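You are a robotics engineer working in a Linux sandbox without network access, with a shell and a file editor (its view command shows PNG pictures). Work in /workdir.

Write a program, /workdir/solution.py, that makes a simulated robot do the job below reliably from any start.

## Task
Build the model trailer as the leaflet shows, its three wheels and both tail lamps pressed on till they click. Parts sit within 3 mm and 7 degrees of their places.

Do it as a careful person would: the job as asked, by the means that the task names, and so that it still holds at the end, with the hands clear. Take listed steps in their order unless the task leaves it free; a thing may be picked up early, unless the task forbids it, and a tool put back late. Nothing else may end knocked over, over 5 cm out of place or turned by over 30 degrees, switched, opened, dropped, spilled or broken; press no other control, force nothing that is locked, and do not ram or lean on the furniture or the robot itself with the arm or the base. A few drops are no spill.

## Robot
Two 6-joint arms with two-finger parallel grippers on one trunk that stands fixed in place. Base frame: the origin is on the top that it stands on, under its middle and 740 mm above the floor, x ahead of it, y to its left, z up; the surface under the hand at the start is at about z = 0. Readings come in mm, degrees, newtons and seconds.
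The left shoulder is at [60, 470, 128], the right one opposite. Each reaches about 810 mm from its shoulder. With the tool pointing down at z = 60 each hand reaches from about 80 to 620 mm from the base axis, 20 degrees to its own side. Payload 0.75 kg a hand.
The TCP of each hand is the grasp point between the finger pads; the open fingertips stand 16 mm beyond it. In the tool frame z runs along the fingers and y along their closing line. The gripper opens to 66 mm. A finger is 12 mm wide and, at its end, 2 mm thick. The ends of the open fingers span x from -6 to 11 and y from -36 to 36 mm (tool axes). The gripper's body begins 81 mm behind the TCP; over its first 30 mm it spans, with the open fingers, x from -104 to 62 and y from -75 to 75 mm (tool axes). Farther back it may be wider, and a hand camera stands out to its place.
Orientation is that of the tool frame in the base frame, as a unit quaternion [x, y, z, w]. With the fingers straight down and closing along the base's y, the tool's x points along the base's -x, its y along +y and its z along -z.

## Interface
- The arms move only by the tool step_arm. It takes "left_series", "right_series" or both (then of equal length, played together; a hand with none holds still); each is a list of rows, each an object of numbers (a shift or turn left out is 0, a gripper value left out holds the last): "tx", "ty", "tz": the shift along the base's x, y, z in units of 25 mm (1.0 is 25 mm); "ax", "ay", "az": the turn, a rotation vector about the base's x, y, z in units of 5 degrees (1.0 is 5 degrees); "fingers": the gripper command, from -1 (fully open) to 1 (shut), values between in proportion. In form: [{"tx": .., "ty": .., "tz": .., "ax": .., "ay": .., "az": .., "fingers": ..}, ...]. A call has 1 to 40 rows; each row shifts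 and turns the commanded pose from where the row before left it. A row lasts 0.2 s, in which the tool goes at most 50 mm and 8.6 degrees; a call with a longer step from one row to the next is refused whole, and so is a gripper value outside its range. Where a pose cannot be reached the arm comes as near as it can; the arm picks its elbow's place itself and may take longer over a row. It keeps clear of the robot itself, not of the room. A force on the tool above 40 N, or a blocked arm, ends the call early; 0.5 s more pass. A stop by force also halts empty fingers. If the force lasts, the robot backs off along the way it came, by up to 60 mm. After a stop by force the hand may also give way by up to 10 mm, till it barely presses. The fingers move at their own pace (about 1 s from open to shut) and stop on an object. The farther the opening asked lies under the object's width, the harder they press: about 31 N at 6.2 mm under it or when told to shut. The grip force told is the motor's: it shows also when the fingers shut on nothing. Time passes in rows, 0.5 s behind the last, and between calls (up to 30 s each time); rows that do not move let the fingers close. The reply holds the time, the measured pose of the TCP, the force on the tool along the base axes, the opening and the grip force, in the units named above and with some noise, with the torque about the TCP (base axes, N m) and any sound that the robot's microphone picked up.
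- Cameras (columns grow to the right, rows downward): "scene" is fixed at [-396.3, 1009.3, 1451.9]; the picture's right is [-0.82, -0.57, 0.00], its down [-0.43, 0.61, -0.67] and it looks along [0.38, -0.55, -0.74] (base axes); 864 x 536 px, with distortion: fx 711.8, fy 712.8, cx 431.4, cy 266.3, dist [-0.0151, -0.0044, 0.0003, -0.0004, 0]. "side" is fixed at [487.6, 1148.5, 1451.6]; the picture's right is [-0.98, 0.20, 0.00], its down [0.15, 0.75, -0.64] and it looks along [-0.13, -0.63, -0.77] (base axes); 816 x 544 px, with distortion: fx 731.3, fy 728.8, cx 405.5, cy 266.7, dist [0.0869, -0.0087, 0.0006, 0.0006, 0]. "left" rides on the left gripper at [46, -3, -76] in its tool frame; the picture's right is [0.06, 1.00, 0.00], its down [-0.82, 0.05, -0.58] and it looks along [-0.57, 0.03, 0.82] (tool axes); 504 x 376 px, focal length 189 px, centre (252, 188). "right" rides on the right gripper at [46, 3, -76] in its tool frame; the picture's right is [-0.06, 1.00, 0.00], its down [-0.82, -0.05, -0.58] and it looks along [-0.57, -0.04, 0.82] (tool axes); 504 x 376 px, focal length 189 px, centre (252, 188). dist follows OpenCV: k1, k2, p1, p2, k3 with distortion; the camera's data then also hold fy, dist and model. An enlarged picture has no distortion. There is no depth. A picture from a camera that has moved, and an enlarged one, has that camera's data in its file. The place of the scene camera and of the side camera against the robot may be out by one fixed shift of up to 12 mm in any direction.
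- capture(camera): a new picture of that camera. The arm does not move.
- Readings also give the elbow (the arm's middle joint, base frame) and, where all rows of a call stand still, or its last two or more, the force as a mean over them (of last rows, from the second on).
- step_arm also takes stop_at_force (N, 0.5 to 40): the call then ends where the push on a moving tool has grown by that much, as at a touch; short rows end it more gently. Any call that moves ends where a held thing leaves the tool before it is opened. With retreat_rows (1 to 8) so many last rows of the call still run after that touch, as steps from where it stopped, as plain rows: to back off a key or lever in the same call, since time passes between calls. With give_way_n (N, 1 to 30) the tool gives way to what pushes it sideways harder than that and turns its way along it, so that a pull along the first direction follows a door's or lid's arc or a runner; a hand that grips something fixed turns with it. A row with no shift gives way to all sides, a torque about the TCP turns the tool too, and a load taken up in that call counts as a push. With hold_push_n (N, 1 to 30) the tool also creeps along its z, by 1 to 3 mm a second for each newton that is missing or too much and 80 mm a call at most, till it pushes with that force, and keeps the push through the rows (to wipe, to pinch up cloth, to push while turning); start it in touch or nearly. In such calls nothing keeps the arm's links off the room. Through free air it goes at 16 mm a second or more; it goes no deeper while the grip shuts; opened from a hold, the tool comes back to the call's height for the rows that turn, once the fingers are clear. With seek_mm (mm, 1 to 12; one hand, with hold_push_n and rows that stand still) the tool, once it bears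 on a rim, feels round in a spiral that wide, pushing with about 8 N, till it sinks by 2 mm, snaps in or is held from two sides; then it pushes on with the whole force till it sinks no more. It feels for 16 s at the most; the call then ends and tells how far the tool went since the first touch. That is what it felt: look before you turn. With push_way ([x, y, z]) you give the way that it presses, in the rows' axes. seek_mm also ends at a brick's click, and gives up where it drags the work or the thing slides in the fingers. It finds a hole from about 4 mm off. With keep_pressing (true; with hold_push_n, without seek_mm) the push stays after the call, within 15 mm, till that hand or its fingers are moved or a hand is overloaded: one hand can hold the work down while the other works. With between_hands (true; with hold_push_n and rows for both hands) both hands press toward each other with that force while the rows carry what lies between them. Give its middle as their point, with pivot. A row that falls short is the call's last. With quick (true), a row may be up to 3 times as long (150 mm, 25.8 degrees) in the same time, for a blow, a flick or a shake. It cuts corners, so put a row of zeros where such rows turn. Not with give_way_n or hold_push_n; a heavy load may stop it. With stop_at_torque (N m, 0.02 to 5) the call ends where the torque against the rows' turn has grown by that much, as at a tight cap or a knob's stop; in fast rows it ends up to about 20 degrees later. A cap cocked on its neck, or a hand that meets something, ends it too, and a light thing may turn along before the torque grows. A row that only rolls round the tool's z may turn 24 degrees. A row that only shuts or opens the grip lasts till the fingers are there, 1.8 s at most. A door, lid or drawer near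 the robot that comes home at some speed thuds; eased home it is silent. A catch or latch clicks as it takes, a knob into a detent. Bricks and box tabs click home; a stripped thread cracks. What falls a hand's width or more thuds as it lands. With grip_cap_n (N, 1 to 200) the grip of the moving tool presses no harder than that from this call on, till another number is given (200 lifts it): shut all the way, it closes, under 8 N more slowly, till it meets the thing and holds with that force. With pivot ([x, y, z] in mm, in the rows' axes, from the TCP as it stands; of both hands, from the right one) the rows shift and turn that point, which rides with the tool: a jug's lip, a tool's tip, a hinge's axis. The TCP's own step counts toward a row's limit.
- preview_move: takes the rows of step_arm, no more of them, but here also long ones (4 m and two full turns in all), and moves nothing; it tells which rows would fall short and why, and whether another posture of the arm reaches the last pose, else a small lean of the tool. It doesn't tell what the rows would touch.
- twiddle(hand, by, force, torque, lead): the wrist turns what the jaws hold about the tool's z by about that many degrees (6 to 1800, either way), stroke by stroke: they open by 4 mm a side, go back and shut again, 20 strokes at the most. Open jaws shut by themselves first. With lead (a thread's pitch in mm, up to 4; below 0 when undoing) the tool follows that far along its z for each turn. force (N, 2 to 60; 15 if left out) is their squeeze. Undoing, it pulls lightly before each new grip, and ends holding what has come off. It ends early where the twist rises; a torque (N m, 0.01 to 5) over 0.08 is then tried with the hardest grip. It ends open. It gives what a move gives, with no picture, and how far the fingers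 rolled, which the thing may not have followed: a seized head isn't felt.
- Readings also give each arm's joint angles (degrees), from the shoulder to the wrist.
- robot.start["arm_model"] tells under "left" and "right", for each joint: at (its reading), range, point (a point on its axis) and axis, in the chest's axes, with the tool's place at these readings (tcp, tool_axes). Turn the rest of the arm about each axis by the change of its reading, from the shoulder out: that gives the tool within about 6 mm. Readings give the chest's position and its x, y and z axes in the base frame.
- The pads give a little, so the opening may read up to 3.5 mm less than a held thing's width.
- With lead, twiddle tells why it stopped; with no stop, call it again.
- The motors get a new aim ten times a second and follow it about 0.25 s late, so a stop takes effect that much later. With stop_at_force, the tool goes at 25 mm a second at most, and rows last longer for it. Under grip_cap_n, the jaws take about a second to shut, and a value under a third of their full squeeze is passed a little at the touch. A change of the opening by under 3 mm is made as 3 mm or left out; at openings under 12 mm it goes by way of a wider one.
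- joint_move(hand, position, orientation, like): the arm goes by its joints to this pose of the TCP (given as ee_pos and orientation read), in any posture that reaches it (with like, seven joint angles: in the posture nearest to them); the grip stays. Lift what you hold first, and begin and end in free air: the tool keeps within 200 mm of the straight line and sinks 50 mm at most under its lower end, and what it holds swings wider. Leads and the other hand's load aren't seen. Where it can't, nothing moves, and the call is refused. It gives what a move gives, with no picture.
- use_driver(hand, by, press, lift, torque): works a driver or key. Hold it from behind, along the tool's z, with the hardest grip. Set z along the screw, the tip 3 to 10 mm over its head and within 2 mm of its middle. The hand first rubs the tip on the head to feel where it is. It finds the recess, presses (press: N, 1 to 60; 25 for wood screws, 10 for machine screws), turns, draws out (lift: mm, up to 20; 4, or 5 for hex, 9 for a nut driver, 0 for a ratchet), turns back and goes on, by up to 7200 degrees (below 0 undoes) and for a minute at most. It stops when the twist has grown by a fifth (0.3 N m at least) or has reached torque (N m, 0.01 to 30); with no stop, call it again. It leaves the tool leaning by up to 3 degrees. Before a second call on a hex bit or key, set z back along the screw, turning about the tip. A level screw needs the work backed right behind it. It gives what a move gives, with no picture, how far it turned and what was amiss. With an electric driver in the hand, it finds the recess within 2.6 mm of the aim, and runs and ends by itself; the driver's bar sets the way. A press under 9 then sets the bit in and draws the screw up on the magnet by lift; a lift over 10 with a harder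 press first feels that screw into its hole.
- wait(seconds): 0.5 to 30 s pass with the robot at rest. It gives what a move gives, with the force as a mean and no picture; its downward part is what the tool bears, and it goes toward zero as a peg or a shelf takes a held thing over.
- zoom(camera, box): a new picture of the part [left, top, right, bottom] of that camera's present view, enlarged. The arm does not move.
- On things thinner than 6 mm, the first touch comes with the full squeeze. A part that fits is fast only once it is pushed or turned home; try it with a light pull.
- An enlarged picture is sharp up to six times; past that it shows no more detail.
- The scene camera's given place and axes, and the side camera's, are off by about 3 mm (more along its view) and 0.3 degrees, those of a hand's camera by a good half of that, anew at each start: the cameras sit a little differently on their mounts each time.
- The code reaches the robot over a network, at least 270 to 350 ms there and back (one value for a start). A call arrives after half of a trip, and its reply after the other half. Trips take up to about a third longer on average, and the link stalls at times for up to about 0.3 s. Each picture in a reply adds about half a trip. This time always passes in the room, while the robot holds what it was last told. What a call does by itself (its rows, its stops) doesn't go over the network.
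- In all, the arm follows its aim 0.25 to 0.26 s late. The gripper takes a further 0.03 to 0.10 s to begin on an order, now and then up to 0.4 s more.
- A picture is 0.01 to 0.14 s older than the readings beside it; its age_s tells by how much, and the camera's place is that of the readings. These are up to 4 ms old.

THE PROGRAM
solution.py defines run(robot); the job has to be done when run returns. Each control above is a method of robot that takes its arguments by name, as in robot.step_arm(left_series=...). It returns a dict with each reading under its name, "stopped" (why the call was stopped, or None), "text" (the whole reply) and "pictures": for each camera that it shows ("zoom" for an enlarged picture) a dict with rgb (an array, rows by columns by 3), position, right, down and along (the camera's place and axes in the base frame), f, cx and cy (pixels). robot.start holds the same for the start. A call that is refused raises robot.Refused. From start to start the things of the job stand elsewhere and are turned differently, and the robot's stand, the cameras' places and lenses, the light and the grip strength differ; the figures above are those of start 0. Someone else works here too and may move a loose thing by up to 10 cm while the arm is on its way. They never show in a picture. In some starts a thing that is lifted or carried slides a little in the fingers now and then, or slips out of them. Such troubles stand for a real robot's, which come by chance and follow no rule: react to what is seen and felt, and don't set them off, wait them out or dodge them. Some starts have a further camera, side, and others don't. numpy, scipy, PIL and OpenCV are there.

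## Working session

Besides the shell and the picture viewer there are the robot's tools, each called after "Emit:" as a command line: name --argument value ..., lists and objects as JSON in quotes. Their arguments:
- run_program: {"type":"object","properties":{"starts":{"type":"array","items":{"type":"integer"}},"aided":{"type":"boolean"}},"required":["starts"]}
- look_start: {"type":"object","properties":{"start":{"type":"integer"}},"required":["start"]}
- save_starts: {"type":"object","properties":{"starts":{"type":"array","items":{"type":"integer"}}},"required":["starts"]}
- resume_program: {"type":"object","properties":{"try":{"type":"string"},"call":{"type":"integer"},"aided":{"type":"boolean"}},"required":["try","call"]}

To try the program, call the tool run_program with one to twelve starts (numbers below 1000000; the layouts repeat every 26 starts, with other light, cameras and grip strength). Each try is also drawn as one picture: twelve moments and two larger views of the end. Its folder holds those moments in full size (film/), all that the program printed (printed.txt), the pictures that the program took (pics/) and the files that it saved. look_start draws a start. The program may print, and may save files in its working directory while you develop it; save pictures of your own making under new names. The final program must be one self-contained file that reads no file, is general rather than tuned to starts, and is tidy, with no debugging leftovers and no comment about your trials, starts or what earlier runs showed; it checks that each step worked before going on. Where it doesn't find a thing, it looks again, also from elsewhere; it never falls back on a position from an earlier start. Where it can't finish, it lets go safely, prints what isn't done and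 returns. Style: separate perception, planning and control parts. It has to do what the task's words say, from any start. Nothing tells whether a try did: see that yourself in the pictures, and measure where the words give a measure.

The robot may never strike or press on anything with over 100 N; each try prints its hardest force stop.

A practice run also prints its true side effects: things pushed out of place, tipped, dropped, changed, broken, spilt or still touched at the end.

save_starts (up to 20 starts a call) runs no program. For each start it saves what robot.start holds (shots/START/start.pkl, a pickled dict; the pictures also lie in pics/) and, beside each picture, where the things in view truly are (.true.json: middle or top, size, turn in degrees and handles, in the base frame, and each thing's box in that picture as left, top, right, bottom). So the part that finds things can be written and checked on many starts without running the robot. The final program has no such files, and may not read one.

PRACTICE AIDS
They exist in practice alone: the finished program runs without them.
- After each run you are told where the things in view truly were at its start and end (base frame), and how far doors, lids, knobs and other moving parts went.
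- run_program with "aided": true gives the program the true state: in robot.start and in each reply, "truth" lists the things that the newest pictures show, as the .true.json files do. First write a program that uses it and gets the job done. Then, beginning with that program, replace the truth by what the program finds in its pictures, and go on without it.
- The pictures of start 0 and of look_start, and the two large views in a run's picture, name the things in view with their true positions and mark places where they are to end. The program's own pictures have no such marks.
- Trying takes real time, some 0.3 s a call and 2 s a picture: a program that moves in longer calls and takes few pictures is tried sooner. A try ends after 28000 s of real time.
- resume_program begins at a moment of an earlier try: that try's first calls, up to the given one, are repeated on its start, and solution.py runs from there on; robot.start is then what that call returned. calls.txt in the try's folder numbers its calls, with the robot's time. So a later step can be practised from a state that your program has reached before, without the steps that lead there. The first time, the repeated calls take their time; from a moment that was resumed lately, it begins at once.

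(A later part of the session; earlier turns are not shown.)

```bash
cd /workdir; cat src/50_handling*
```

```text
# =============================================================================
# Control: the moves of the hands
# =============================================================================

WORK_SPOT = np.array([290., 0., DECK])
# Views of the chassis (bearing, slant, distance, roll) that work all joints of an arm.
CALIBRATION_VIEWS = [(0, 42, 370, 0), (0, 25, 250, 0), (0, 15, 250, 90), (0, 5, 250, 155),
                     (35, 45, 290, 0), (0, 52, 270, 0), (-35, 45, 290, 0), (0, 15, 250, -90)]
# Views of the table (radius and azimuth from the shoulder, slant), the likeliest first.
SURVEY_VIEWS = [(190, 48, 0), (310, 35, 10), (210, -10, 0), (390, 25, 36), (420, 22, 12), (400, 58, 20),
                (320, 80, 25), (500, 30, 30), (500, 70, 30), (450, 0, 30), (200, 30, 20)]
# The shares of its force that a push has, row by row.
PUSH = (0.5, 0.7, 0.85, 1, 1, 1, 1, 0.7)


def go(arm, goal, gap=None, floor=115.):
    """Takes a hand to a pose, over everything that is lower than floor."""
    path = route(arm, goal, floor, [arm.held.points] if arm.held else [])
    closest = min(hands_apart(arm.calibration.tool(q), arm.other.tool) for q in path)
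    if closest < min(2, hands_apart(arm.tool, arm.other.tool) - 5):
        raise Trouble("the other hand is in the way")
    arm.follow(path, gap)


def park(arm):
    goal = shift(300, 400 * arm.side, 220) @ DOWN
    if norm(difference(arm.tool, goal)) > 20:
        go(arm, goal)


def watch(arm, point, *coming):
    """Lets an empty hand look at a point, out of the way of the other hand and of the poses that it will come to."""
    goal = lookout(arm, point, [arm.other.tool, *coming])
    if norm(difference(arm.tool, goal)) > 8:
        go(arm, goal, OPEN, 100)


def measure_fingers(arm):
    """Learns where the hand's camera sits from pictures of its fingers; tells whether that worked."""
    views = []
    for gap in (20., OPEN):
        arm.grip(gap)
        views.append((look(arm, apply(arm.tool, finger_points(OPEN, (0, 10)))), gap))
    return arm.calibration.fit_fingers(views)


def sight_chassis(scene, arm):
    """Fits of the chassis from the calibration views of one arm."""
    sightings = []
    loose = certainty(20, 5)
    for bearing, slant, distance, roll in CALIBRATION_VIEWS:
        middle = WORK_SPOT if scene.chassis is None else apply(scene.chassis, (-30, 0, DECK))
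        goal = within_reach(arm, viewpoint(arm, middle, bearing * arm.side, slant, distance, roll * arm.side))
        if leeway(arm.shoulder, arm.joints(goal)) < 0 or elbow_room(arm, goal) < 25:
            continue
        go(arm, goal, OPEN)
        if scene.chassis is None:
            view = look(arm, middle + grid(220, 110))
            fit = search_chassis(scene.trailer, view, middle, 160, range(0, 360, 4), loose)
        else:
            view = look(arm, scene.chassis_points(), 5)
            fit = fit_shape(scene.trailer, scene.chassis, [view], loose, 6)
            if fit.support < 0.75:
                centre, yaws = apply(scene.chassis, CHASSIS_MIDDLE), yaw_of(scene.chassis) + np.arange(-60, 61, 3)
                fit = search_chassis(scene.trailer, view, centre, 130, yaws, loose)
        fit = fit_shape(scene.trailer, fit.T, [view], loose, 1.5)
        trace("sight", arm.name, fit.support, fit.count, view=view, items=[(scene.trailer, fit.T)])
        if fit.support > 0.72 and fit.count > 100:
            sightings.append((arm.calibration, arm.q, view, fit))
            scene.chassis = calibrate(sightings, level(fit.T))[0]
    if sightings:
        arm.cast = complex(np.mean([view.grey() for _, _, view, _ in sightings]))
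    return sightings


def calibrate_arms(scene):
    """Learns the errors of both arms from views of their own fingers and of the chassis."""
    sightings = []
    for arm in scene.arms:
        park(arm.other)
        park(arm)
        if not measure_fingers(arm):
            watch(arm, WORK_SPOT)
            measure_fingers(arm)
        trace("fingers", arm.calibration.camera_shift)
        seen = sight_chassis(scene, arm)
        if len(seen) < 3:
            raise Trouble("the chassis was not seen")
        sightings += seen
    scene.chassis, misfits = calibrate(sightings, scene.chassis)
    trace("calibrated", misfits.round(), scene.chassis[:2, 3], yaw_of(scene.chassis))
    if (misfits > 8).sum() > 1:
        raise Trouble("the views of the chassis do not agree")


def find_stand(scene):
    """Finds the leaflet's stand, which bounds the room for the hands and the chassis."""
    arm = scene.rig.right
    park(arm.other)
    go(arm, viewpoint(arm, (500, -10, 0), 0, 42, 340, offset=15), OPEN)
    stand = stand_foot(look(arm, lattice((430, 620), (-110, 90), (0,)))) - 5
    scene.rig.room, scene.work_pose = room_shape(stand), work_pose(stand)


def overlook(arm, target, slant):
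    """Brings the hand to where it looks down on a target, if it can."""
    if norm(arm.other.tool[:2, 3] - target[:2]) < 350:
        park(arm.other)
    goal = vantage(arm, target, slant, 330)
    if goal is not None:
        go(arm, goal, OPEN)
    return goal is not None


def survey(scene, kinds=KINDS):
    """Looks over the table with both hands, first where parts were lost, till none of these kinds is missing."""
    def missing():
        return [kind for kind in kinds if missing_parts(scene)[kind]]

    views = [(arm, place * (1, 1, 0), slant, True) for place in scene.last_places[::-1] for slant in (5, 35)
             for arm in sorted(scene.arms, key=lambda a: norm(a.shoulder - place))]
    views += [(arm, apply(shift(*arm.shoulder[:2]) @ rot_z(-azimuth * arm.side), radius * X), slant, False)
              for radius, azimuth, slant in SURVEY_VIEWS for arm in scene.arms[::-1]]
    for arm, target, slant, lost_there in views:
        if missing() and overlook(arm, target, slant):
            around = apply(pose(arm.tool[:3, :3], target), lattice((-110, 110), (-200, 200), (0,)))
            scene.spot(arm, around, missing_parts(scene))
            for kind in missing() if lost_there else ():
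                scene.spot_fallen(arm, kind, target)
    if not missing():
        scene.last_places = []


def carry_chassis(scene, arm, poses):
    """Takes the gripped chassis through these poses and down onto the table, as far as it gets."""
    hold, width = inv(scene.chassis) @ arm.tool, arm.gap
    try:
        arm.line(poses[0] @ hold, step=3)
        arm.follow([arm.joints(T @ hold) for T in poses[1:]])
        scene.chassis = level(poses[-1])
    except Trouble:
        scene.chassis = level(arm.tool @ inv(hold))
    trace("carried", arm.gap, arm.force)
    if abs(arm.gap - width) < 3:
        arm.line(level(scene.chassis, -1) @ hold, step=2)


def bring_chassis(scene, goal):
    """Lifts the chassis a little and sets it down at this pose."""
    for _ in range(4):
        off = difference(scene.chassis, goal)
        if norm(off[:2]) < 10 and abs(off[5]) < 5:
            return
        found = plan_chassis_move(scene, goal)
        if not found:
            return
        arm, grasp, poses = found
        trace("bring", arm.name, grasp.width, grasp.T[:3, 2], len(poses), poses[-1][:3, 3], yaw_of(poses[-1]))
        park(arm.other)
        planned = scene.chassis
        go(arm, planned @ grasp.T @ shift(z=-60), OPEN)
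        arm.renew_aim()
        seen = scene.track_chassis(arm)
        if norm(difference(planned, scene.chassis)) > 8:
            continue
        arm.grip(pick_opening(grasp))
        arm.line(seen @ grasp.T @ shift(z=-15))
        arm.line(shift(z=-1) @ seen @ grasp.T, step=4)
        arm.grip(0)
        trace("gripped chassis", arm.gap, difference(seen @ grasp.T, arm.tool))
        if abs(arm.gap - grasp.width + 1) < 3:
            carry_chassis(scene, arm, poses)
        arm.grip(pick_opening(grasp))
        arm.line(arm.tool @ shift(z=-60))
        arm.grip(OPEN)
        scene.track_chassis(arm)


def close_on(arm, part, grasp):
    """Brings the open fingers round a part and shuts them."""
    goal = part.T @ grasp.T
    arm.line(goal @ shift(z=-22), goal, step=5)
    miss = difference(arm.tool, goal)
    if 1 < norm(miss[:3]) < 9:
        arm.inch(arm.tool[:3, 3], miss)
    if norm(miss[:3]) < 9:
        arm.grip(0)
    trace("gripped", arm.gap, grasp.width, "miss", miss[:3], difference(arm.tool, goal)[:3])
    if not -4 < arm.gap - grasp.width < 1.5:
        arm.stops.append(goal)
        raise Trouble(f"the grip missed the {part.kind.name}")
    arm.held = Part(part.kind, grasp.centred(inv(arm.tool) @ part.T), grasp)


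def pick(scene, plan):
    """Looks at a part from two places close by, grips it and lifts it."""
    part, arm, grasp = plan.part, plan.arm, plan.grasp

    def refit(*earlier):
        view = scene.refit(arm, part, earlier)
        moved = norm(difference(plan.source @ grasp.T, part.T @ grasp.T))
        if moved > 18 or moved > 6 and way_to_pick(scene, arm, part, grasp)[0] < -2:
            raise Trouble(f"the {part.kind.name} lies otherwise than it seemed")
        return view

    part.T = plan.source
    go(arm, side_view(scene, arm, part, grasp), OPEN)
    aside = refit()
    arm.line(part.T @ grasp.T @ shift(z=-40), gap=pick_opening(grasp))
    arm.renew_aim()
    refit(aside)
    close_on(arm, part, grasp)
    scene.loose.remove(part)
    arm.line(shift(z=25) @ arm.tool, step=5)


def hand_over(scene, plan):
    """Holds a part out to the other hand, which takes it."""
    giver, taker, grasp, kind = plan.arm, plan.sequel.arm, plan.sequel.grasp, plan.part.kind
    park(taker)
    go(giver, plan.target @ inv(giver.held.T))
    T = kind.nearest(giver.tool @ giver.held.T, plan.sequel.source)
    go(taker, shift(z=-40) @ T @ grasp.T @ shift(z=-90), OPEN)
    T = scene.locate(taker, kind, T, certainty(8, 4), grid(8, 8, (X, Y, Z)))
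    taker.grip(pick_opening(grasp))
    before = T @ grasp.T @ shift(z=-40)
    taker.line(before)
    try:
        close_on(taker, Part(kind, scene.locate(taker, kind, T, certainty(2, 1))), grasp)
    except Trouble:
        taker.grip(pick_opening(grasp))
        taker.line(before)
        raise
    let_go(giver)
    park(giver)


def held_pose(arm, chassis):
    """The held part's pose in the chassis frame."""
    return inv(chassis) @ arm.tool @ arm.held.T


def seat_pose(arm, seat, chassis, out):
    """The tool's pose at which its part is so far out of its seat."""
    return chassis @ seat.nearest(held_pose(arm, chassis)) @ shift(z=out) @ inv(arm.held.T)


def nose_of(arm):
    """The pose of the held part's leading end."""
    return arm.tool @ arm.held.T @ shift(z=arm.held.kind.nose[0, 2])


def miss_of(arm, seat, chassis):
    """The step across a seat that takes the held part's nose to its mouth, and the gap along it."""
    axis, nose = (chassis @ seat.T)[:3, 2], nose_of(arm)
    miss = difference(nose, seat_pose(arm, seat, chassis, seat.depth) @ inv(arm.tool) @ nose)
    gap = -miss[:3] @ axis
    return miss + np.pad(gap * axis, (0, 3)), gap


def approach(scene, arm, seat, chassis):
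    """Brings the held part onto the axis of its seat, and along that to just before the mouth."""
    if way_to_seat(scene, arm, seat) is None:
        raise Trouble(f"the {seat.name} has slid in the fingers")
    gap = 7 if seat.sideways else max(7, miss_of(arm, seat, chassis)[1] - 3)
    chassis = shift(z=1.5 * seat.sideways) @ chassis
    arm.line(*(within_reach(arm, seat_pose(arm, seat, chassis, seat.depth + out)) for out in (gap, 7, 2.5)), step=3)


def line_up(scene, arm, seat):
    """Centres the held part on the mouth of its seat; gives the chassis."""
    for count in range(4):
        chassis = scene.gauge(arm, seat)
        axis, (miss, gap) = (chassis @ seat.T)[:3, 2], miss_of(arm, seat, chassis)
        error = norm(miss[:3]) + abs(miss[3:] @ axis) * RAD * seat.kind.radius
        trace("align", miss, "gap", gap, "error", error)
        if gap > 11 or error > 8 and count:
            raise Trouble(f"something keeps the {seat.name} from its place")
        if error > 5 or norm(miss[3:]) > min(5, 2.5 / seat.kind.radius / RAD):
            approach(scene, arm, seat, chassis)
        elif error < 0.7 + 0.2 * count or count == 3:
            break
        else:
            arm.inch(nose_of(arm)[:3, 3], 0.85 * (miss + np.pad((np.clip(gap, 1, 4) - gap) * axis, (0, 3))))
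    return chassis


def wiggle(arm, seat, chassis, travel, width, drift=0., rows=24):
    """Steps into a seat that circle ever wider, and at last close in again. An arm that bears down
    on something creeps outward, so they drift toward the shoulder. At a seat in the side they swing
    level and drift downward instead, which keeps the chassis from sliding away."""
    mouth, share = chassis @ seat.T, np.linspace(0, 1, rows + 1)
    size, phase = np.interp(share, (0, 0.1, 0.8, 1), (0, 0.5, 1, 0)), np.arange(rows + 1) * 2 * np.pi / 5
    twist = 0 if seat.kind.round else min(2, 0.6 * width / seat.kind.radius / RAD)
    path = np.stack([width * size * np.cos(phase), width * size * np.sin(phase) * (not seat.sideways), -travel * share,
                     0 * size, 0 * size, twist * size * np.sin(0.7 * phase)], 1) @ np.kron(np.eye(2), mouth[:3, :3].T)
    path[:, :3] += np.outer(drift * share, -2 * Z if seat.sideways else unit((arm.shoulder - mouth[:3, 3]) * (1, 1, 0)))
    return np.diff(path, axis=0)


def enter(scene, arm, seat):
    """Lines the held part up with the mouth of its seat and wiggles it in a little way; gives the chassis."""
    chassis = scene.gauge(arm, seat)
    for width, first_drift in ((1.2, 0.7), (1.5, 0.35), (1.8, 0.)):
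        approach(scene, arm, seat, chassis)
        chassis = line_up(scene, arm, seat)
        for again in range(3):
            miss, gap = miss_of(arm, seat, chassis)
            if not again:
                miss[:3] -= gap * (chassis @ seat.T)[:3, 2]
            elif norm(miss[3:]) > (3.3 if seat.sideways else 6):
                break
            travel, drift = (min(seat.depth, 7), first_drift) if not again else (4, 0.5) if seat.sideways else (1.5, 0)
            arm.inch(nose_of(arm)[:3, 3], miss / 2, miss / 2, *wiggle(arm, seat, chassis, travel, width, drift))
            chassis = scene.gauge(arm, seat)
            trace("ENTER", seat.name, round(10 * width - 12) + again, "sunk", -miss_of(arm, seat, chassis)[1], scene.note[2])
            if seat.has_entered(held_pose(arm, chassis)):
                return chassis
        arm.relax()
    arm.line(seat_pose(arm, seat, chassis, seat.depth + 7), step=3)
    raise Trouble(f"the {seat.name} would not go in")


def slide_home(scene, arm, seat, chassis):
    """Pushes the part that has entered its seat down till it sits or clicks; gives the chassis.
    Each push eases off at its end, since a click between two calls would go unheard."""
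    clicks = arm.rig.clicks
    arm.line(seat_pose(arm, seat, chassis, 0), step=3)
    for force in (10, 18, 26, 33) if seat.click else (2, 5):
        arm.play(arm.pushing(seat_pose(arm, seat, chassis, 0), np.outer(PUSH, -force * Z)))
        trace("push", force, arm.force, arm.gap)
        chassis = scene.gauge(arm, seat, entered=not seat.click)
        if arm.rig.clicks > clicks if seat.click else seat.offset(held_pose(arm, chassis))[2] < 1:
            break
    arm.relax()
    if not seat.has_entered(held_pose(arm, chassis)) and arm.rig.clicks == clicks:
        raise Trouble(f"the {seat.name} has missed its seat")
    return chassis


def let_go(arm):
    """Opens the fingers a little, draws them off and opens them wide."""
    gap = drop_opening(arm.held.grasp) if arm.held else arm.gap + 5
    arm.held = None
    arm.grip(gap)
    arm.line(within_reach(arm, arm.tool @ shift(z=-42)), step=5)
    arm.grip(OPEN)


def set_down(scene, arm, target):
    """Sets the held part on the table at this pose."""
    goal = target @ inv(arm.held.T)
    park(arm.other)
    go(arm, shift(z=25) @ goal)
    arm.line(shift(z=-1.5) @ goal, step=3)
    scene.loose.append(Part(arm.held.kind, target))
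    let_go(arm)


def hover(scene, arm, seat):
    """Carries the held part to above its seat, even if the chassis is moved meanwhile."""
    held = arm.held
    for _ in range(3):
        planned, target = scene.chassis, way_to_seat(scene, arm, seat)
        if target is None:
            break
        mouth = target @ shift(z=seat.depth + 7 - seat.short)
        lift = np.clip(TRAILER_TOP + 7 - apply(mouth, held.kind.points)[:, 2].min(), 10, 55)
        above, seated = within_reach(arm, shift(z=lift) @ mouth @ inv(held.T)), target @ inv(held.T)
        sight = target[:3, 3] + 15 * Z, above, seated, seated @ shift(z=-42)
        if arm.tool[1, 3] * arm.side > -40:
            watch(arm.other, *sight)
        else:
            park(arm.other)
        go(arm, above)
        watch(arm.other, *sight)
        arm.renew_aim()
        arm.outlook, arm.other.outlook = np.eye(4), scene.track_chassis(arm.other) @ inv(scene.chassis)
        if norm(difference(planned, scene.chassis)) < 8:
            return
    raise Trouble(f"the hand cannot bring the {seat.name} to its place")


def check_click(scene, arm, seat, heard=False):
    """Inspects a part that was pressed. A click may go unheard, and two may sound as one, so the depth counts too."""
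    scene.inspect(arm, seat)
    if heard or seat.offset(scene.mounted[seat])[2] < seat.click:
        scene.clicked.add(seat)


def put_on(scene, arm, seat):
    """Puts the held part in its seat, lets go and inspects it. A side wheel is left to be pressed on later."""
    hover(scene, arm, seat)
    clicks = arm.rig.clicks
    chassis = enter(scene, arm, seat)
    if seat.sideways:
        travel = seat.offset(held_pose(arm, chassis))[2] - 2
        arm.inch(nose_of(arm)[:3, 3], *wiggle(arm, seat, chassis, travel, 0.5, rows=8))
    else:
        chassis = slide_home(scene, arm, seat, chassis)
    scene.mount(seat, held_pose(arm, chassis))
    let_go(arm)
    if seat.click and not seat.sideways:
        check_click(scene, arm, seat, arm.rig.clicks > clicks)
    else:
        scene.inspect(arm, seat)


def watch_with_both(scene, point):
    for arm in scene.arms:
        watch(arm, point)
    for arm in scene.arms:
        arm.outlook = scene.track_chassis(arm) @ inv(scene.chassis)


def review(scene):
    """Looks the trailer over from both sides, in case a part has been knocked off."""
    watch_with_both(scene, apply(scene.chassis, (-25, 0, DECK)))
    for seat in scene.doubtful_seats():
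        with contextlib.suppress(Trouble):
            scene.inspect(scene.rig.left, seat)


def press_down(scene, seat):
    """Presses on the top of a part with shut fingertips."""
    top = scene.mounted[seat] @ shift(z=seat.kind.points[:, 2].max())
    ways = [(ease(arm, T, (4, 6), scene.obstacles(T[:3, 3]), 0, []), arm, inv(scene.chassis) @ T)
            for arm in scene.arms for yaw in range(0, 360, 90)
            for T in [scene.chassis @ shift(*top[:3, 3]) @ rot_z(yaw) @ DOWN @ shift(-PINCH[0], 0, -TIP - 5)]]
    _, arm, above = max(ways, key=lambda way: way[0])
    watch(arm.other, apply(scene.chassis, top[:3, 3]), scene.chassis @ above, shift(z=40) @ scene.chassis @ above)
    go(arm, shift(z=40) @ scene.chassis @ above, OPEN)
    arm.renew_aim()
    planned, chassis = scene.chassis, scene.track_chassis(arm)
    if norm(difference(planned, chassis)) > 15:
        raise Trouble("the chassis was moved")
    arm.grip(30 if seat.kind is WHEEL else 4)
    arm.line(shift(z=10) @ chassis @ above, chassis @ above, step=5)
    clicks = arm.rig.clicks
    for force in (12, 20, 28):
        arm.play(arm.pushing(shift(z=-6) @ chassis @ above, np.outer((0.3, *PUSH), -force * Z)))
        trace("press", force, arm.force, difference(chassis @ above, arm.tool), view=look(arm.other, apply(arm.tool, PINCH), 30))
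        if arm.rig.clicks > clicks:
            break
    arm.relax()
    arm.line(shift(z=40) @ chassis @ above, step=5)
    arm.grip(OPEN)
    check_click(scene, arm, seat, arm.rig.clicks > clicks)
    if seat not in scene.clicked:
        raise Trouble(f"the {seat.name} did not click")


def thumb_pose(point, way, slant):
    """The tool pose whose fingertips touch a point, leaning so far toward a level way."""
    return shift(*point) @ rot_z(np.arctan2(way[1], way[0]) / RAD) @ rot_y(-slant) @ DOWN @ shift(2, 0, -TIP)


def press_wheels(scene):
    """Presses the two side wheels on between the hands."""
    def squeeze(first, last, dip):
        forces = {arm: np.outer(np.linspace(first, last, 6)[1:], ways[arm] - dip * Z) for arm in scene.arms}
        rig.step({arm: arm.rows(arm.pushing(goals[arm], forces[arm])) for arm in scene.arms})

    rig = scene.rig
    seats, goals, ways = {}, {}, {}
    for arm in scene.arms:
        seat = seats[arm] = max(LEAFLET[0], key=lambda s: (scene.chassis @ s.T)[1, 3] * arm.side)
        wheel = scene.chassis @ scene.mounted[seat]
        ways[arm] = -(scene.chassis @ seat.T)[:3, 2]
        go(arm, thumb_pose(apply(wheel, 25 * Z), ways[arm], 32), 34)
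        arm.renew_aim()
    for arm in scene.arms:
        wheel = scene.locate(arm, WHEEL, scene.chassis @ scene.mounted[seats[arm]], certainty(3, 0.5))
        goals[arm] = thumb_pose(apply(wheel, 10 * Z), ways[arm], 32)
        arm.line(shift(*-2 * ways[arm]) @ goals[arm], step=3)
    reached, clicks = 0, rig.clicks
    for force in (8, 16, 21, 25, 29, 34):
        squeeze(reached, force, 0.06)
        reached = force
        trace("squeeze", force, *[x for arm in scene.arms for x in (arm.force, difference(goals[arm], arm.tool)[:3])], rig.clicks)
        if rig.clicks - clicks >= (2 if force < 29 else 1):
            break
    squeeze(reached, -3, 0)
    for arm in scene.arms:
        arm.line(shift(*-25 * ways[arm]) @ goals[arm], step=5)
    watch_with_both(scene, apply(scene.chassis, DECK * Z))
    for arm in scene.arms:
        check_click(scene, arm, seats[arm], rig.clicks - clicks > 1)
    if not scene.clicked.issuperset(seats.values()):
        raise Trouble("a side wheel did not click")
```

```bash
cd /workdir; cat src/60_job*; cat src/20_vision*; cat /tmp/t44.py
```

```text
# =============================================================================
# The job
# =============================================================================

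# How often a step of the leaflet may go wrong.
PATIENCE = 8
# A picture that shows nothing useful may also leave a fit or a plan without numbers to work on.
FAULTS = (Trouble, ValueError, IndexError, cv2.error)


def fit_part(scene, seats):
    """Takes a loose part to one of these seats, or else moves one so that this can be done."""
    survey(scene, {seat.kind for seat in seats})
    supplied = [seat for seat in seats if any(part.kind is seat.kind for part in scene.loose)]
    if not supplied:
        raise Trouble(f"no {seats[0].kind.name} was found")
    plan, seat = plan_move(scene, supplied)
    parts = [part for part in scene.loose if part.kind is supplied[0].kind]
    for part in parts:
        if not plan and by_trailer(scene, part) and part.middle[2] < 35:
            bring_chassis(scene, pose_aside(scene, part))
            plan = plan_clearing(scene, part)
    if not plan:
        for part in parts:
            scene.forget(part)
        raise Trouble(f"no grasp takes the {supplied[0].name} to its place")
    trace("=== plan", plan.part.kind.name, seat and seat.name, plan.arm.name, plan.score, plan.grasp.width, plan.grasp.T[:3, 2], plan.arm.joints(plan.target @ plan.grasp.T).round())
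    if plan.part.middle[1] * plan.arm.side < 150 or plan.arm.other.tool[1, 3] * plan.arm.side > -100:
        park(plan.arm.other)
    pick(scene, plan)
    if plan.sequel:
        hand_over(scene, plan)
    if seat:
        put_on(scene, (plan.sequel or plan).arm, seat)
    else:
        set_down(scene, plan.arm, plan.target)


def free_hands(scene):
    """Draws both hands off whatever they touch, and notes a part that has slipped out."""
    for arm in scene.arms:
        arm.relax()
        if arm.held and arm.gap < arm.held.grasp.width / 3:
            scene.last_places.append(arm.tool[:3, 3])
            arm.held = None
        if not arm.held and arm.tool[2, 3] < 130:
            let_go(arm)
    for arm in sorted(scene.arms, key=lambda a: bool(a.held)):
        park(arm)


def recover(scene):
    """Brings the hands clear after a step went wrong, and finds the chassis again."""
    free_hands(scene)
    arm = min(scene.arms, key=lambda a: bool(a.held))
    go(arm, viewpoint(arm, apply(scene.chassis, CHASSIS_MIDDLE), 0, 35, 330), OPEN)
    scene.track_chassis(arm)
    park(arm)


def put_away(scene, arm):
    """Sets down what a hand holds, the right way up if it can."""
    ways = [way_to_put(scene, arm, arm.held, arm.held.grasp, T) for T in resting_poses(scene, arm, arm.held)]
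    set_down(scene, arm, max(ways, key=lambda way: way[0])[1])


def advance(scene, seats, failures):
    """Does the next thing that this step of the leaflet needs."""
    empty = [seat for seat in seats if seat not in scene.mounted]
    askew = [seat for seat in seats if seat in scene.mounted and not seat.holds(scene.mounted[seat], 7 * seat.sideways)]
    holder = next((arm for arm in scene.arms if arm.held), None)
    if holder:
        suitable = [s for s in empty if s.kind is holder.held.kind and way_to_seat(scene, holder, s) is not None]
        if suitable and failures % 2:
            put_on(scene, holder, suitable[0])
        else:
            put_away(scene, holder)
    elif askew:
        scene.loose.append(Part(askew[0].kind, scene.chassis @ scene.mounted[askew[0]]))
        scene.mount(askew[0], None)
        scene.clicked.discard(askew[0])
        raise Trouble(f"the {askew[0].name} sits askew")
    elif empty:
        off = difference(scene.chassis, scene.work_pose)
        if norm(off[:2]) > 30 or abs(off[5]) > 12 or failures > 1:
            bring_chassis(scene, scene.work_pose)
        fit_part(scene, empty)
    elif seats[0].sideways:
        press_wheels(scene)
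    else:
        press_down(scene, next(seat for seat in seats if not is_done(scene, seat)))


def is_done(scene, seat):
    return seat in scene.mounted and seat.holds(scene.mounted[seat]) and (seat in scene.clicked or not seat.click)


def do_step(scene, seats):
    """Works at one step of the leaflet till it is done, or has gone wrong too often; gives how often it did."""
    failures, shaken = 0, False
    for _ in range(4 * PATIENCE):
        try:
            if shaken:
                recover(scene)
            shaken = False
            if all(is_done(scene, seat) for seat in seats):
                return failures
            advance(scene, seats, failures)
        except FAULTS as trouble:
            trace("TROUBLE", trouble, "" if isinstance(trouble, Trouble) else _tb.format_exc())
            failures, shaken = failures + 1, True
            if failures >= PATIENCE:
                raise
            print(f"Trying again: {trouble}.")
    raise Trouble(f"the {seats[0].kind.name} would not sit in its place")


def prepare(scene):
    """Gets to know the arms, the room and the parts."""
    for step in (calibrate_arms, find_stand, survey):
        for tries_left in (2, 1, 0):
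            try:
                step(scene)
                break
            except FAULTS:
                if not tries_left:
                    raise


def build(scene):
    """Goes through the leaflet, and back to any step whose parts have come off again."""
    for _ in range(len(LEAFLET) + PATIENCE):
        steps = [seats for seats in LEAFLET if not all(is_done(scene, seat) for seat in seats)]
        if not steps:
            return
        if do_step(scene, steps[0]) or len(steps) == 1:
            with contextlib.suppress(*FAULTS):
                review(scene)


def stand_clear(scene):
    """Sets down whatever is still held, and takes both hands away."""
    for _ in range(3):
        with contextlib.suppress(*FAULTS):
            free_hands(scene)
            for arm in scene.arms:
                if arm.held:
                    put_away(scene, arm)
                park(arm)
            return


def run(robot):
    scene = Scene(Rig(robot))
    try:
        prepare(scene)
        build(scene)
    except FAULTS as trouble:
        print(f"Giving up: {trouble}.")
    stand_clear(scene)
    undone = [seat.name for seat in SEATS if not is_done(scene, seat)]
    print(f"Not done: {', '.join(undone)}." if undone else "The trailer is built.")
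# =============================================================================
# Perception: fitting shapes to the edges in pictures
# =============================================================================

# Brightness and two colour differences, which count more because they hold less grain.
TONES = np.array([[1 / 3, 1 / 3, 1 / 3], [1, 0, -1], [0.6, -1.2, 0.6]], np.float32)
STEEL_GREY = (-180, 180), (0, 0.25), (40, 300)


class View:
    """A picture with its camera; T is the camera's pose in the frame that poses are fitted in.
    Its doubt is how much less a thing's outline counts where the thing's colour goes on beyond it."""

    def __init__(self, picture, cast=0j):
        self.rgb = np.asarray(picture["rgb"])
        self.height, self.width = self.rgb.shape[:2]
        self.f = float(picture["f"])
        self.focal = np.array([self.f, picture.get("fy", self.f)])
        self.centre = np.array([picture["cx"], picture["cy"]]) - 0.5
        self.dist = list(picture.get("dist", (0, 0)))[:2]
        axes = np.array([picture[k] for k in ("right", "down", "along")]).T
        self.given = pose(Rotation.from_matrix(axes).as_matrix(), picture["position"])
        self.T = self.given
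        self.screens, self.doubt = [], 0.9
        self.cast, self.masks = cast, {}
        self.smooth = cv2.GaussianBlur(self.rgb.astype(np.float32), (0, 0), 0.7)
        self.tones = cv2.transform(self.smooth, TONES)

    def moved(self, T, screens=None):
        """The same picture with its camera at another pose. Screens are the (shape, pose, margin)
        of things that block the view."""
        view = copy.copy(self)
        view.T = T
        view.screens = self.screens if screens is None else list(screens)
        return view

    def chroma(self):
        """Each pixel's hue and saturation as one complex number, and its brightness."""
        red, green, blue = cv2.split(np.log(self.smooth + 8))
        return red - (green + blue) / 2 + np.complex64(0.866j) * (green - blue), np.exp((red + green + blue) / 3)

    def grey(self):
        """The colour cast that the camera gives to the grey table."""
        chroma, light = self.chroma()
        grey = chroma[(np.abs(chroma - 0.1) < 0.2) & (light > 80)]
        return complex(np.median(grey.real), np.median(grey.imag)) if len(grey) > 1000 else self.cast

    def mask(self, colour):
        """1 for the pixels within these ranges of hue, saturation and brightness."""
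        if colour not in self.masks:
            chroma, light = self.chroma()
            values = np.angle(chroma - self.cast, deg=True), np.abs(chroma - self.cast), light
            within = [(lo <= v) & (v <= hi) for v, (lo, hi) in zip(values, colour)]
            self.masks[colour] = np.all(within, 0).astype(np.float32)
        return self.masks[colour]

    def project(self, points):
        local = (np.asarray(points, float) - self.T[:3, 3]) @ self.T[:3, :3]
        plane = local[..., :2] / np.maximum(local[..., 2:], 1e-3)
        if self.dist[0]:
            r2 = np.minimum((plane ** 2).sum(-1, keepdims=True), 1)
            plane = plane * (1 + self.dist[0] * r2 + self.dist[1] * r2 ** 2)
        return self.centre + self.focal * plane

    def ray(self, pixels):
        plane = (np.asarray(pixels, float) - self.centre) / self.focal
        plane = plane / (1 + self.dist[0] * (plane ** 2).sum(-1, keepdims=True))
        return np.concatenate([plane, np.ones_like(plane[..., :1])], -1) @ self.T[:3, :3].T

    def on_level(self, pixels, z):
        rays = self.ray(pixels)
        return self.T[:3, 3] + rays * (z - self.T[2, 3]) / np.minimum(rays[..., 2:], -1e-3)

    def scale(self, point):
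        """Pixels per mm at this point."""
        return self.f / max((point - self.T[:3, 3]) @ self.T[:3, 2], 1.)

    def shows(self, pixels, margin=3):
        return ((pixels > margin) & (pixels < np.array([self.width, self.height]) - 1 - margin)).all(-1)


def sample(image, pixels):
    """The image at an array (n, m, 2) of pixel places."""
    return cv2.remap(image, pixels.astype(np.float32), None, cv2.INTER_LINEAR, borderMode=cv2.BORDER_REPLICATE)


class Outline:
    """The edge points of a shape that one view should show, in the shape's own frame."""

    def __init__(self, shape, T, view, screens=(), most=900):
        eye = apply(inv(T), view.T[:3, 3])
        rows, places, out, plainness = shape.outline(eye)
        keep = np.flatnonzero(view.shows(view.project(apply(T, places))))
        for other, U, grow in view.screens + list(screens):
            to_other = inv(U) @ T
            keep = keep[~other.hides(apply(to_other, eye), apply(to_other, places[keep]), grow)]
        keep = keep[np.linspace(0, len(keep) - 1, min(len(keep), most)).astype(int)]
        keep = keep[~shape.hides(eye, places[keep] + 0.6 * unit(eye - places[keep]), -0.35)]
        rim = np.zeros(len(places), bool)
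        if shape.telltale:
            rim[keep] = ~shape.hides(eye, places[keep] + 0.6 * out[keep], slack=-200)
            keep = keep[rim[keep] | (shape.edges[rows[keep], 15] != DARKER)]
        self.shape, self.view, self.rows = shape, view, rows[keep]
        self.places, self.out, self.plainness, self.rim = places[keep], out[keep], plainness[keep], rim[keep]
        edges = shape.edges[self.rows]
        self.tangents, self.kinds, self.weights, self.tints = edges[:, 3:6], *edges[:, 13:].T

    def pixels(self, T):
        """Where the points lie in the picture, and the outward normals there."""
        project = self.view.project
        pixels = project(apply(T, self.places))
        along = unit(project(apply(T, self.places + 0.1 * self.tangents)) - pixels)
        normals = along[:, ::-1] * (1, -1)
        outward = project(apply(T, self.places + 0.1 * self.out)) - pixels
        normals[(normals * outward).sum(1) < 0] *= -1
        return pixels, normals

    def measure(self, T, reach):
        """Finds the few best edges within reach (pixels) across each point."""
        self.origin, self.normals = pixels, normals = self.pixels(T)
        stride = max(1., reach / 25)
        steps = stride * np.arange(-int(reach / stride) - 3, int(reach / stride) + 4)
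        line = pixels[:, None] + steps[:, None] * normals[:, None]
        side = 1.5 * normals[:, None, ::-1] * (1, -1)
        before, middle, after = (sample(self.view.tones, line + k * side) for k in (-1, 0, 1))
        profile = (before + middle + after) / 3
        across = np.sqrt(((profile[:, 3:-1] - profile[:, 1:-3]) ** 2).sum(2)) / 2
        lengthwise = np.sqrt(((after - before)[:, 2:-2] ** 2).sum(2)) / 3
        response = across - 0.7 * lengthwise
        grey = profile[..., 0]
        valley = np.abs((grey[:, 4:] + grey[:, :-4]) / 2 - grey[:, 2:-2]) - np.abs(grey[:, 4:] - grey[:, :-4]) / 4
        grooves = self.kinds == GROOVE
        response[grooves] = 0.6 * valley[grooves]
        left, mid, right = response[:, :-2], response[:, 1:-1], response[:, 2:]
        peaks = np.where((mid >= left) & (mid > right), np.maximum(100 * mid / (grey[:, 3:-3] + 25), 0), 0)
        fitting = self.colouring(line, grey) if self.shape.colour else 1
        merits = fitting * peaks ** 2 / (peaks ** 2 + 1.5 ** 2) * np.sqrt(
            np.minimum(1, peaks / ((fitting * peaks).max(1, keepdims=True) + 1e-6)))
        best = np.argsort(-merits, axis=1)[:, :4]
        fine = np.clip((left - right) / (2 * np.minimum(left + right - 2 * mid, -1e-6)), -0.5, 0.5)
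        self.offsets = steps[3:-3][best] + stride * np.take_along_axis(fine, best, 1)
        self.merits = np.take_along_axis(merits, best, 1)

    def colouring(self, line, grey):
        """How well the colours on both sides of each place on the lines suit the shape's edge."""
        def sides(values):
            return (values[:, :-6] + values[:, 1:-5]) / 2, (values[:, 5:-1] + values[:, 6:]) / 2

        def shares(colour):
            return sides(sample(self.view.mask(colour), line))

        own = np.minimum(1, 1.6 * shares(self.shape.colour)[0])
        beyond = shares(self.shape.telltale or self.shape.colour)[1]
        steel = np.minimum(1, 1.6 * shares(STEEL_GREY)[0]) if (self.tints == STEEL).any() else 0
        darkening = np.subtract(*sides(np.log(grey + 8))[::-1]) / 0.2
        suits = own * (1 - self.view.doubt * self.rim[:, None] * beyond ** 2), 1, own * darkening, -darkening, steel
        return np.clip(np.choose(self.tints.astype(int)[:, None], suits), 0.02, 1)

    def match(self, T, spread):
        """For each point: how far off its likeliest edge lies, and how much that counts."""
        moved = ((self.view.project(apply(T, self.places)) - self.origin) * self.normals).sum(1)
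        errors = self.offsets - moved[:, None]
        odds = self.merits * np.exp(-0.5 * (errors / spread) ** 2)
        total = odds.sum(1)
        return (odds * errors).sum(1) / (total + 1e-9), total / (total + 0.25) * 1.25

    def slopes(self, T):
        """Pixels across each point per mm of shift and per degree of turn of the shape."""
        camera = self.view.T
        world = apply(T, self.places)
        local = (world - camera[:3, 3]) @ camera[:3, :3]
        depth = local[:, 2:]
        pull = np.hstack([self.normals, -(self.normals * local[:, :2]).sum(1, keepdims=True) / depth])
        pull = (pull * self.view.f / depth) @ camera[:3, :3].T
        return np.hstack([pull, np.cross(world - T[:3, 3], pull) * RAD])


class Fit:
    """A fitted pose, the share of its visible edges that were found, and its certainty."""

    def __init__(self, T, support=0., count=0, information=np.zeros((6, 6)), outlines=()):
        self.T, self.support, self.count = T, support, count
        self.information, self.outlines = information, outlines
        self.score = support * count / (count + 10)

    def unless(self, other, lead=0.08):
        """This fit, unless another is clearly better."""
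        return other if other.score > self.score + lead else self


def share_found(found, sought):
    """The share of the edges that were found, from the second moments of their normals. It is
    less where those that run one way are missing, since the shape may then slide along the others."""
    share = np.trace(found) / np.trace(sought)
    found, sought = (M + (0.01 * np.trace(M) + 1e-9) * np.eye(3) for M in (found, sought))
    weakest = np.linalg.eigvals(np.linalg.solve(sought, found)).real.min()
    return min(share, (share + weakest) / 2 + 0.1)


def certainty(mm, degrees, axes=np.eye(4)):
    """The information matrix of a pose that may be off by so much along and about these axes."""
    sigma = np.concatenate([np.broadcast_to(mm, 3), np.broadcast_to(degrees, 3)]).astype(float)
    R = np.kron(np.eye(2), axes[:3, :3])
    return R @ np.diag(sigma ** -2) @ R.T


def fit_shape(shape, start, views, prior, reach=2., screens=(), anchor=None):
    """Moves a shape from start onto the edges that lie within reach (mm) in the views.
    prior is the certainty that holds it to the anchor pose (by default to start)."""
    T = start
    anchor = start if anchor is None else anchor
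    result = Fit(start)
    for mm in np.geomspace(reach, 0.4, 2 + (reach > 2.2) + (reach > 6.5)):
        outlines = [o for o in (Outline(shape, T, view, screens) for view in views) if len(o.places) > 3]
        if not outlines:
            return Fit(start)
        spans = []
        for o in outlines:
            distance = np.median((apply(T, o.places) - o.view.T[:3, 3]) @ o.view.T[:3, 2])
            scale = o.view.f / distance
            spans.append((max(1.2, 0.6 * mm * scale), max(0.7, 0.15 * scale)))
            o.measure(T, 2.2 * spans[-1][0] + 1)
        for stage in np.linspace(0, 1, 6):
            information, pull, tally = np.zeros((6, 6)), np.zeros(6), np.zeros((2, 3, 3))
            for o, (wide, narrow) in zip(outlines, spans):
                spread = max(narrow, wide * 0.4 ** stage)
                errors, trust = o.match(T, spread)
                slopes = o.slopes(T)
                weighted = slopes.T * (trust * o.weights / (2 * spread) ** 2)
                information += weighted @ slopes
                pull += weighted @ errors
                across = unit(slopes[:, :3])
                counted = across.T * o.weights * o.plainness
                tally += counted * trust @ across, counted @ across
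            no_spin = certainty(FAR, (FAR, FAR, 0.01 if shape.round else FAR), T)
            T = nudged(T, np.linalg.solve(information + prior + no_spin, pull + prior @ difference(T, anchor)))
        count = sum(len(o.places) for o in outlines)
        result = Fit(T, share_found(*tally) / shape.clarity, count, information, outlines)
    return result


def seek_shape(shape, start, views, prior, steps, good=0.8, screens=()):
    """The fit near start or, failing a good one, a clearly better one from start nudged by one of these steps."""
    best = near = fit_shape(shape, start, views, prior, 2.5, screens)
    for step in [np.zeros(6), *steps]:
        if best.support > good:
            break
        fit = fit_shape(shape, nudged(start, np.pad(step, (0, 6 - len(step)))), views, prior, 6, screens)
        best = max(best, fit, key=lambda f: f.score)
    return near.unless(best, 0.05)


def direction_bins(normals):
    return np.round(np.arctan2(normals[:, 1], normals[:, 0]) * 8 / np.pi).astype(int) % 8


def edge_maps(rgb, blur):
    """For eight directions, how near (within blur pixels) each pixel is to an edge across it."""
    shrink = min(1., 1.5 / blur)
    tones = cv2.transform(100 * np.log(rgb + 25), TONES)
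    if shrink < 1:
        tones = cv2.resize(tones, None, fx=shrink, fy=shrink, interpolation=cv2.INTER_AREA)
    gx, gy = (cv2.Sobel(tones, cv2.CV_32F, *order, scale=1 / 8) for order in ((1, 0), (0, 1)))
    xx, xy, yy = (cv2.transform(m, np.ones((1, 3), np.float32)) for m in (gx * gx, gx * gy, gy * gy))
    maps = []
    for angle in np.arange(8) * np.pi / 8:
        c, s = float(np.cos(angle)), float(np.sin(angle))
        power = np.maximum(c * c * xx + 2 * c * s * xy + s * s * yy, 0)
        clean = power / (power + 12 * np.maximum(xx + yy - power, 0) + 6)
        near = cv2.GaussianBlur(clean, (0, 0), 0.8)
        maps.append(near - 0.5 * cv2.blur(clean, (13, 13)))
    return np.stack(maps), shrink


def search_shape(shape, poses, view, shifts, blur, screens=(), best=3, most=250):
    """Tries each pose at each shift (mm) against the view; gives the best few with their scores."""
    maps, shrink = edge_maps(view.smooth, blur)
    found = []
    for T in poses:
        outline = Outline(shape, T, view, screens, most)
        if len(outline.places) < 8:
            continue
        bins = direction_bins(outline.pixels(T)[1])
        pixels = view.project(apply(T, outline.places) + shifts[:, None])
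        inside = view.shows(pixels, 1 / shrink)
        cells = np.where(inside[..., None], (pixels + 0.5) * shrink, 0).astype(int)
        weights = outline.weights * outline.plainness * np.where(outline.kinds == GROOVE, 0.3, 1)
        scores = (maps[bins, cells[..., 1], cells[..., 0]] * inside) @ weights / weights.sum()
        found.append((scores.max(), shift(*shifts[scores.argmax()]) @ T))
    return sorted(found, key=lambda f: -f[0])[:best]


def grid(reach, step, axes=(X, Y)):
    """Shifts on a square grid, within reach of no shift."""
    ticks = np.arange(-int(reach / step), int(reach / step) + 1) * step
    cells = np.array(list(itertools.product(ticks, repeat=len(axes)))) @ np.array(axes)
    return cells[np.linalg.norm(cells, axis=1) <= reach + 1e-6]


exec(open('/workdir/dev/dv.py').read())
seqs=[]
for r in sorted(glob.glob('runs/02[789]_*')):
    run=r[5:]; cur=None
    for l in open(r+'/out.txt').read().replace('\n     ',' ').split('\n'):
        m=re.search(r'=== plan (.*)',l)
        if m:
            cur=None
            for s in LEAFLET[2]:
                if s.name in m[1]: cur=(run,s,[]); seqs.append(cur)
        if cur and 's gauge' in l: cur[2].append(int(re.search(r'\[ov(\d+)\]',l)[1]))
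_init=Outline.__init__
def patched(mode):
    def f(self,shape,T,view,*a,**k):
        _init(self,shape,T,view,*a,**k)
        if shape is LAMP.shape:
            g=(self.plainness<1)&(self.kinds==CORNER)
            if mode=='A': self.tints=np.where(g,ANY,self.tints)
            if mode=='B': self.weights=np.where(g,0.1,1)*self.weights
            if mode=='AB': self.tints=np.where(g,ANY,self.tints); self.weights=np.where(g,0.3,1)*self.weights
    Outline.__init__=f
R={}
for run,seat,ks in seqs:
    data=[ov(run,k) for k in ks]
    for V,_,_ in data:
        for v in V: v.doubt=0.3
    for mode in('0','A','B','AB','C'):
        patched(mode); H=None
        for i,(V,P,d) in enumerate(data):
            tool=d['dump'][0]
            if H is None: H=d['dump'][1]
            prior=certainty((3,1,3),(0.8,5,0.8),tool)
            fit=fit_shape(LAMP.shape,tool@H,V,prior,2.5)
            if mode=='C': fit=fit_shape(LAMP.shape,tool@H,V,prior,0.5).unless(fit,0.04)
            off=seat.offset(fit.T); ch=difference(H,inv(tool)@fit.T); H=inv(tool)@fit.T
            R.setdefault(mode,[]).append((i,off[2],off[4],ch[4],fit.support,off[0]))
for mode,a in R.items():
    a=np.array(a); air=a[(a[:,0]>0)&(a[:,1]>9)]; deep=a[a[:,1]<2.5]
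    print(mode,'air change',len(air),np.percentile(abs(air[:,3]),[50,90,97,100]),'deep tilt',len(deep),np.percentile(abs(deep[:,2]),[50,90,97,100]),'x',np.percentile(abs(deep[:,5]),[50,90,100]),'support',np.percentile(a[:,4],[0,5,50]))
```

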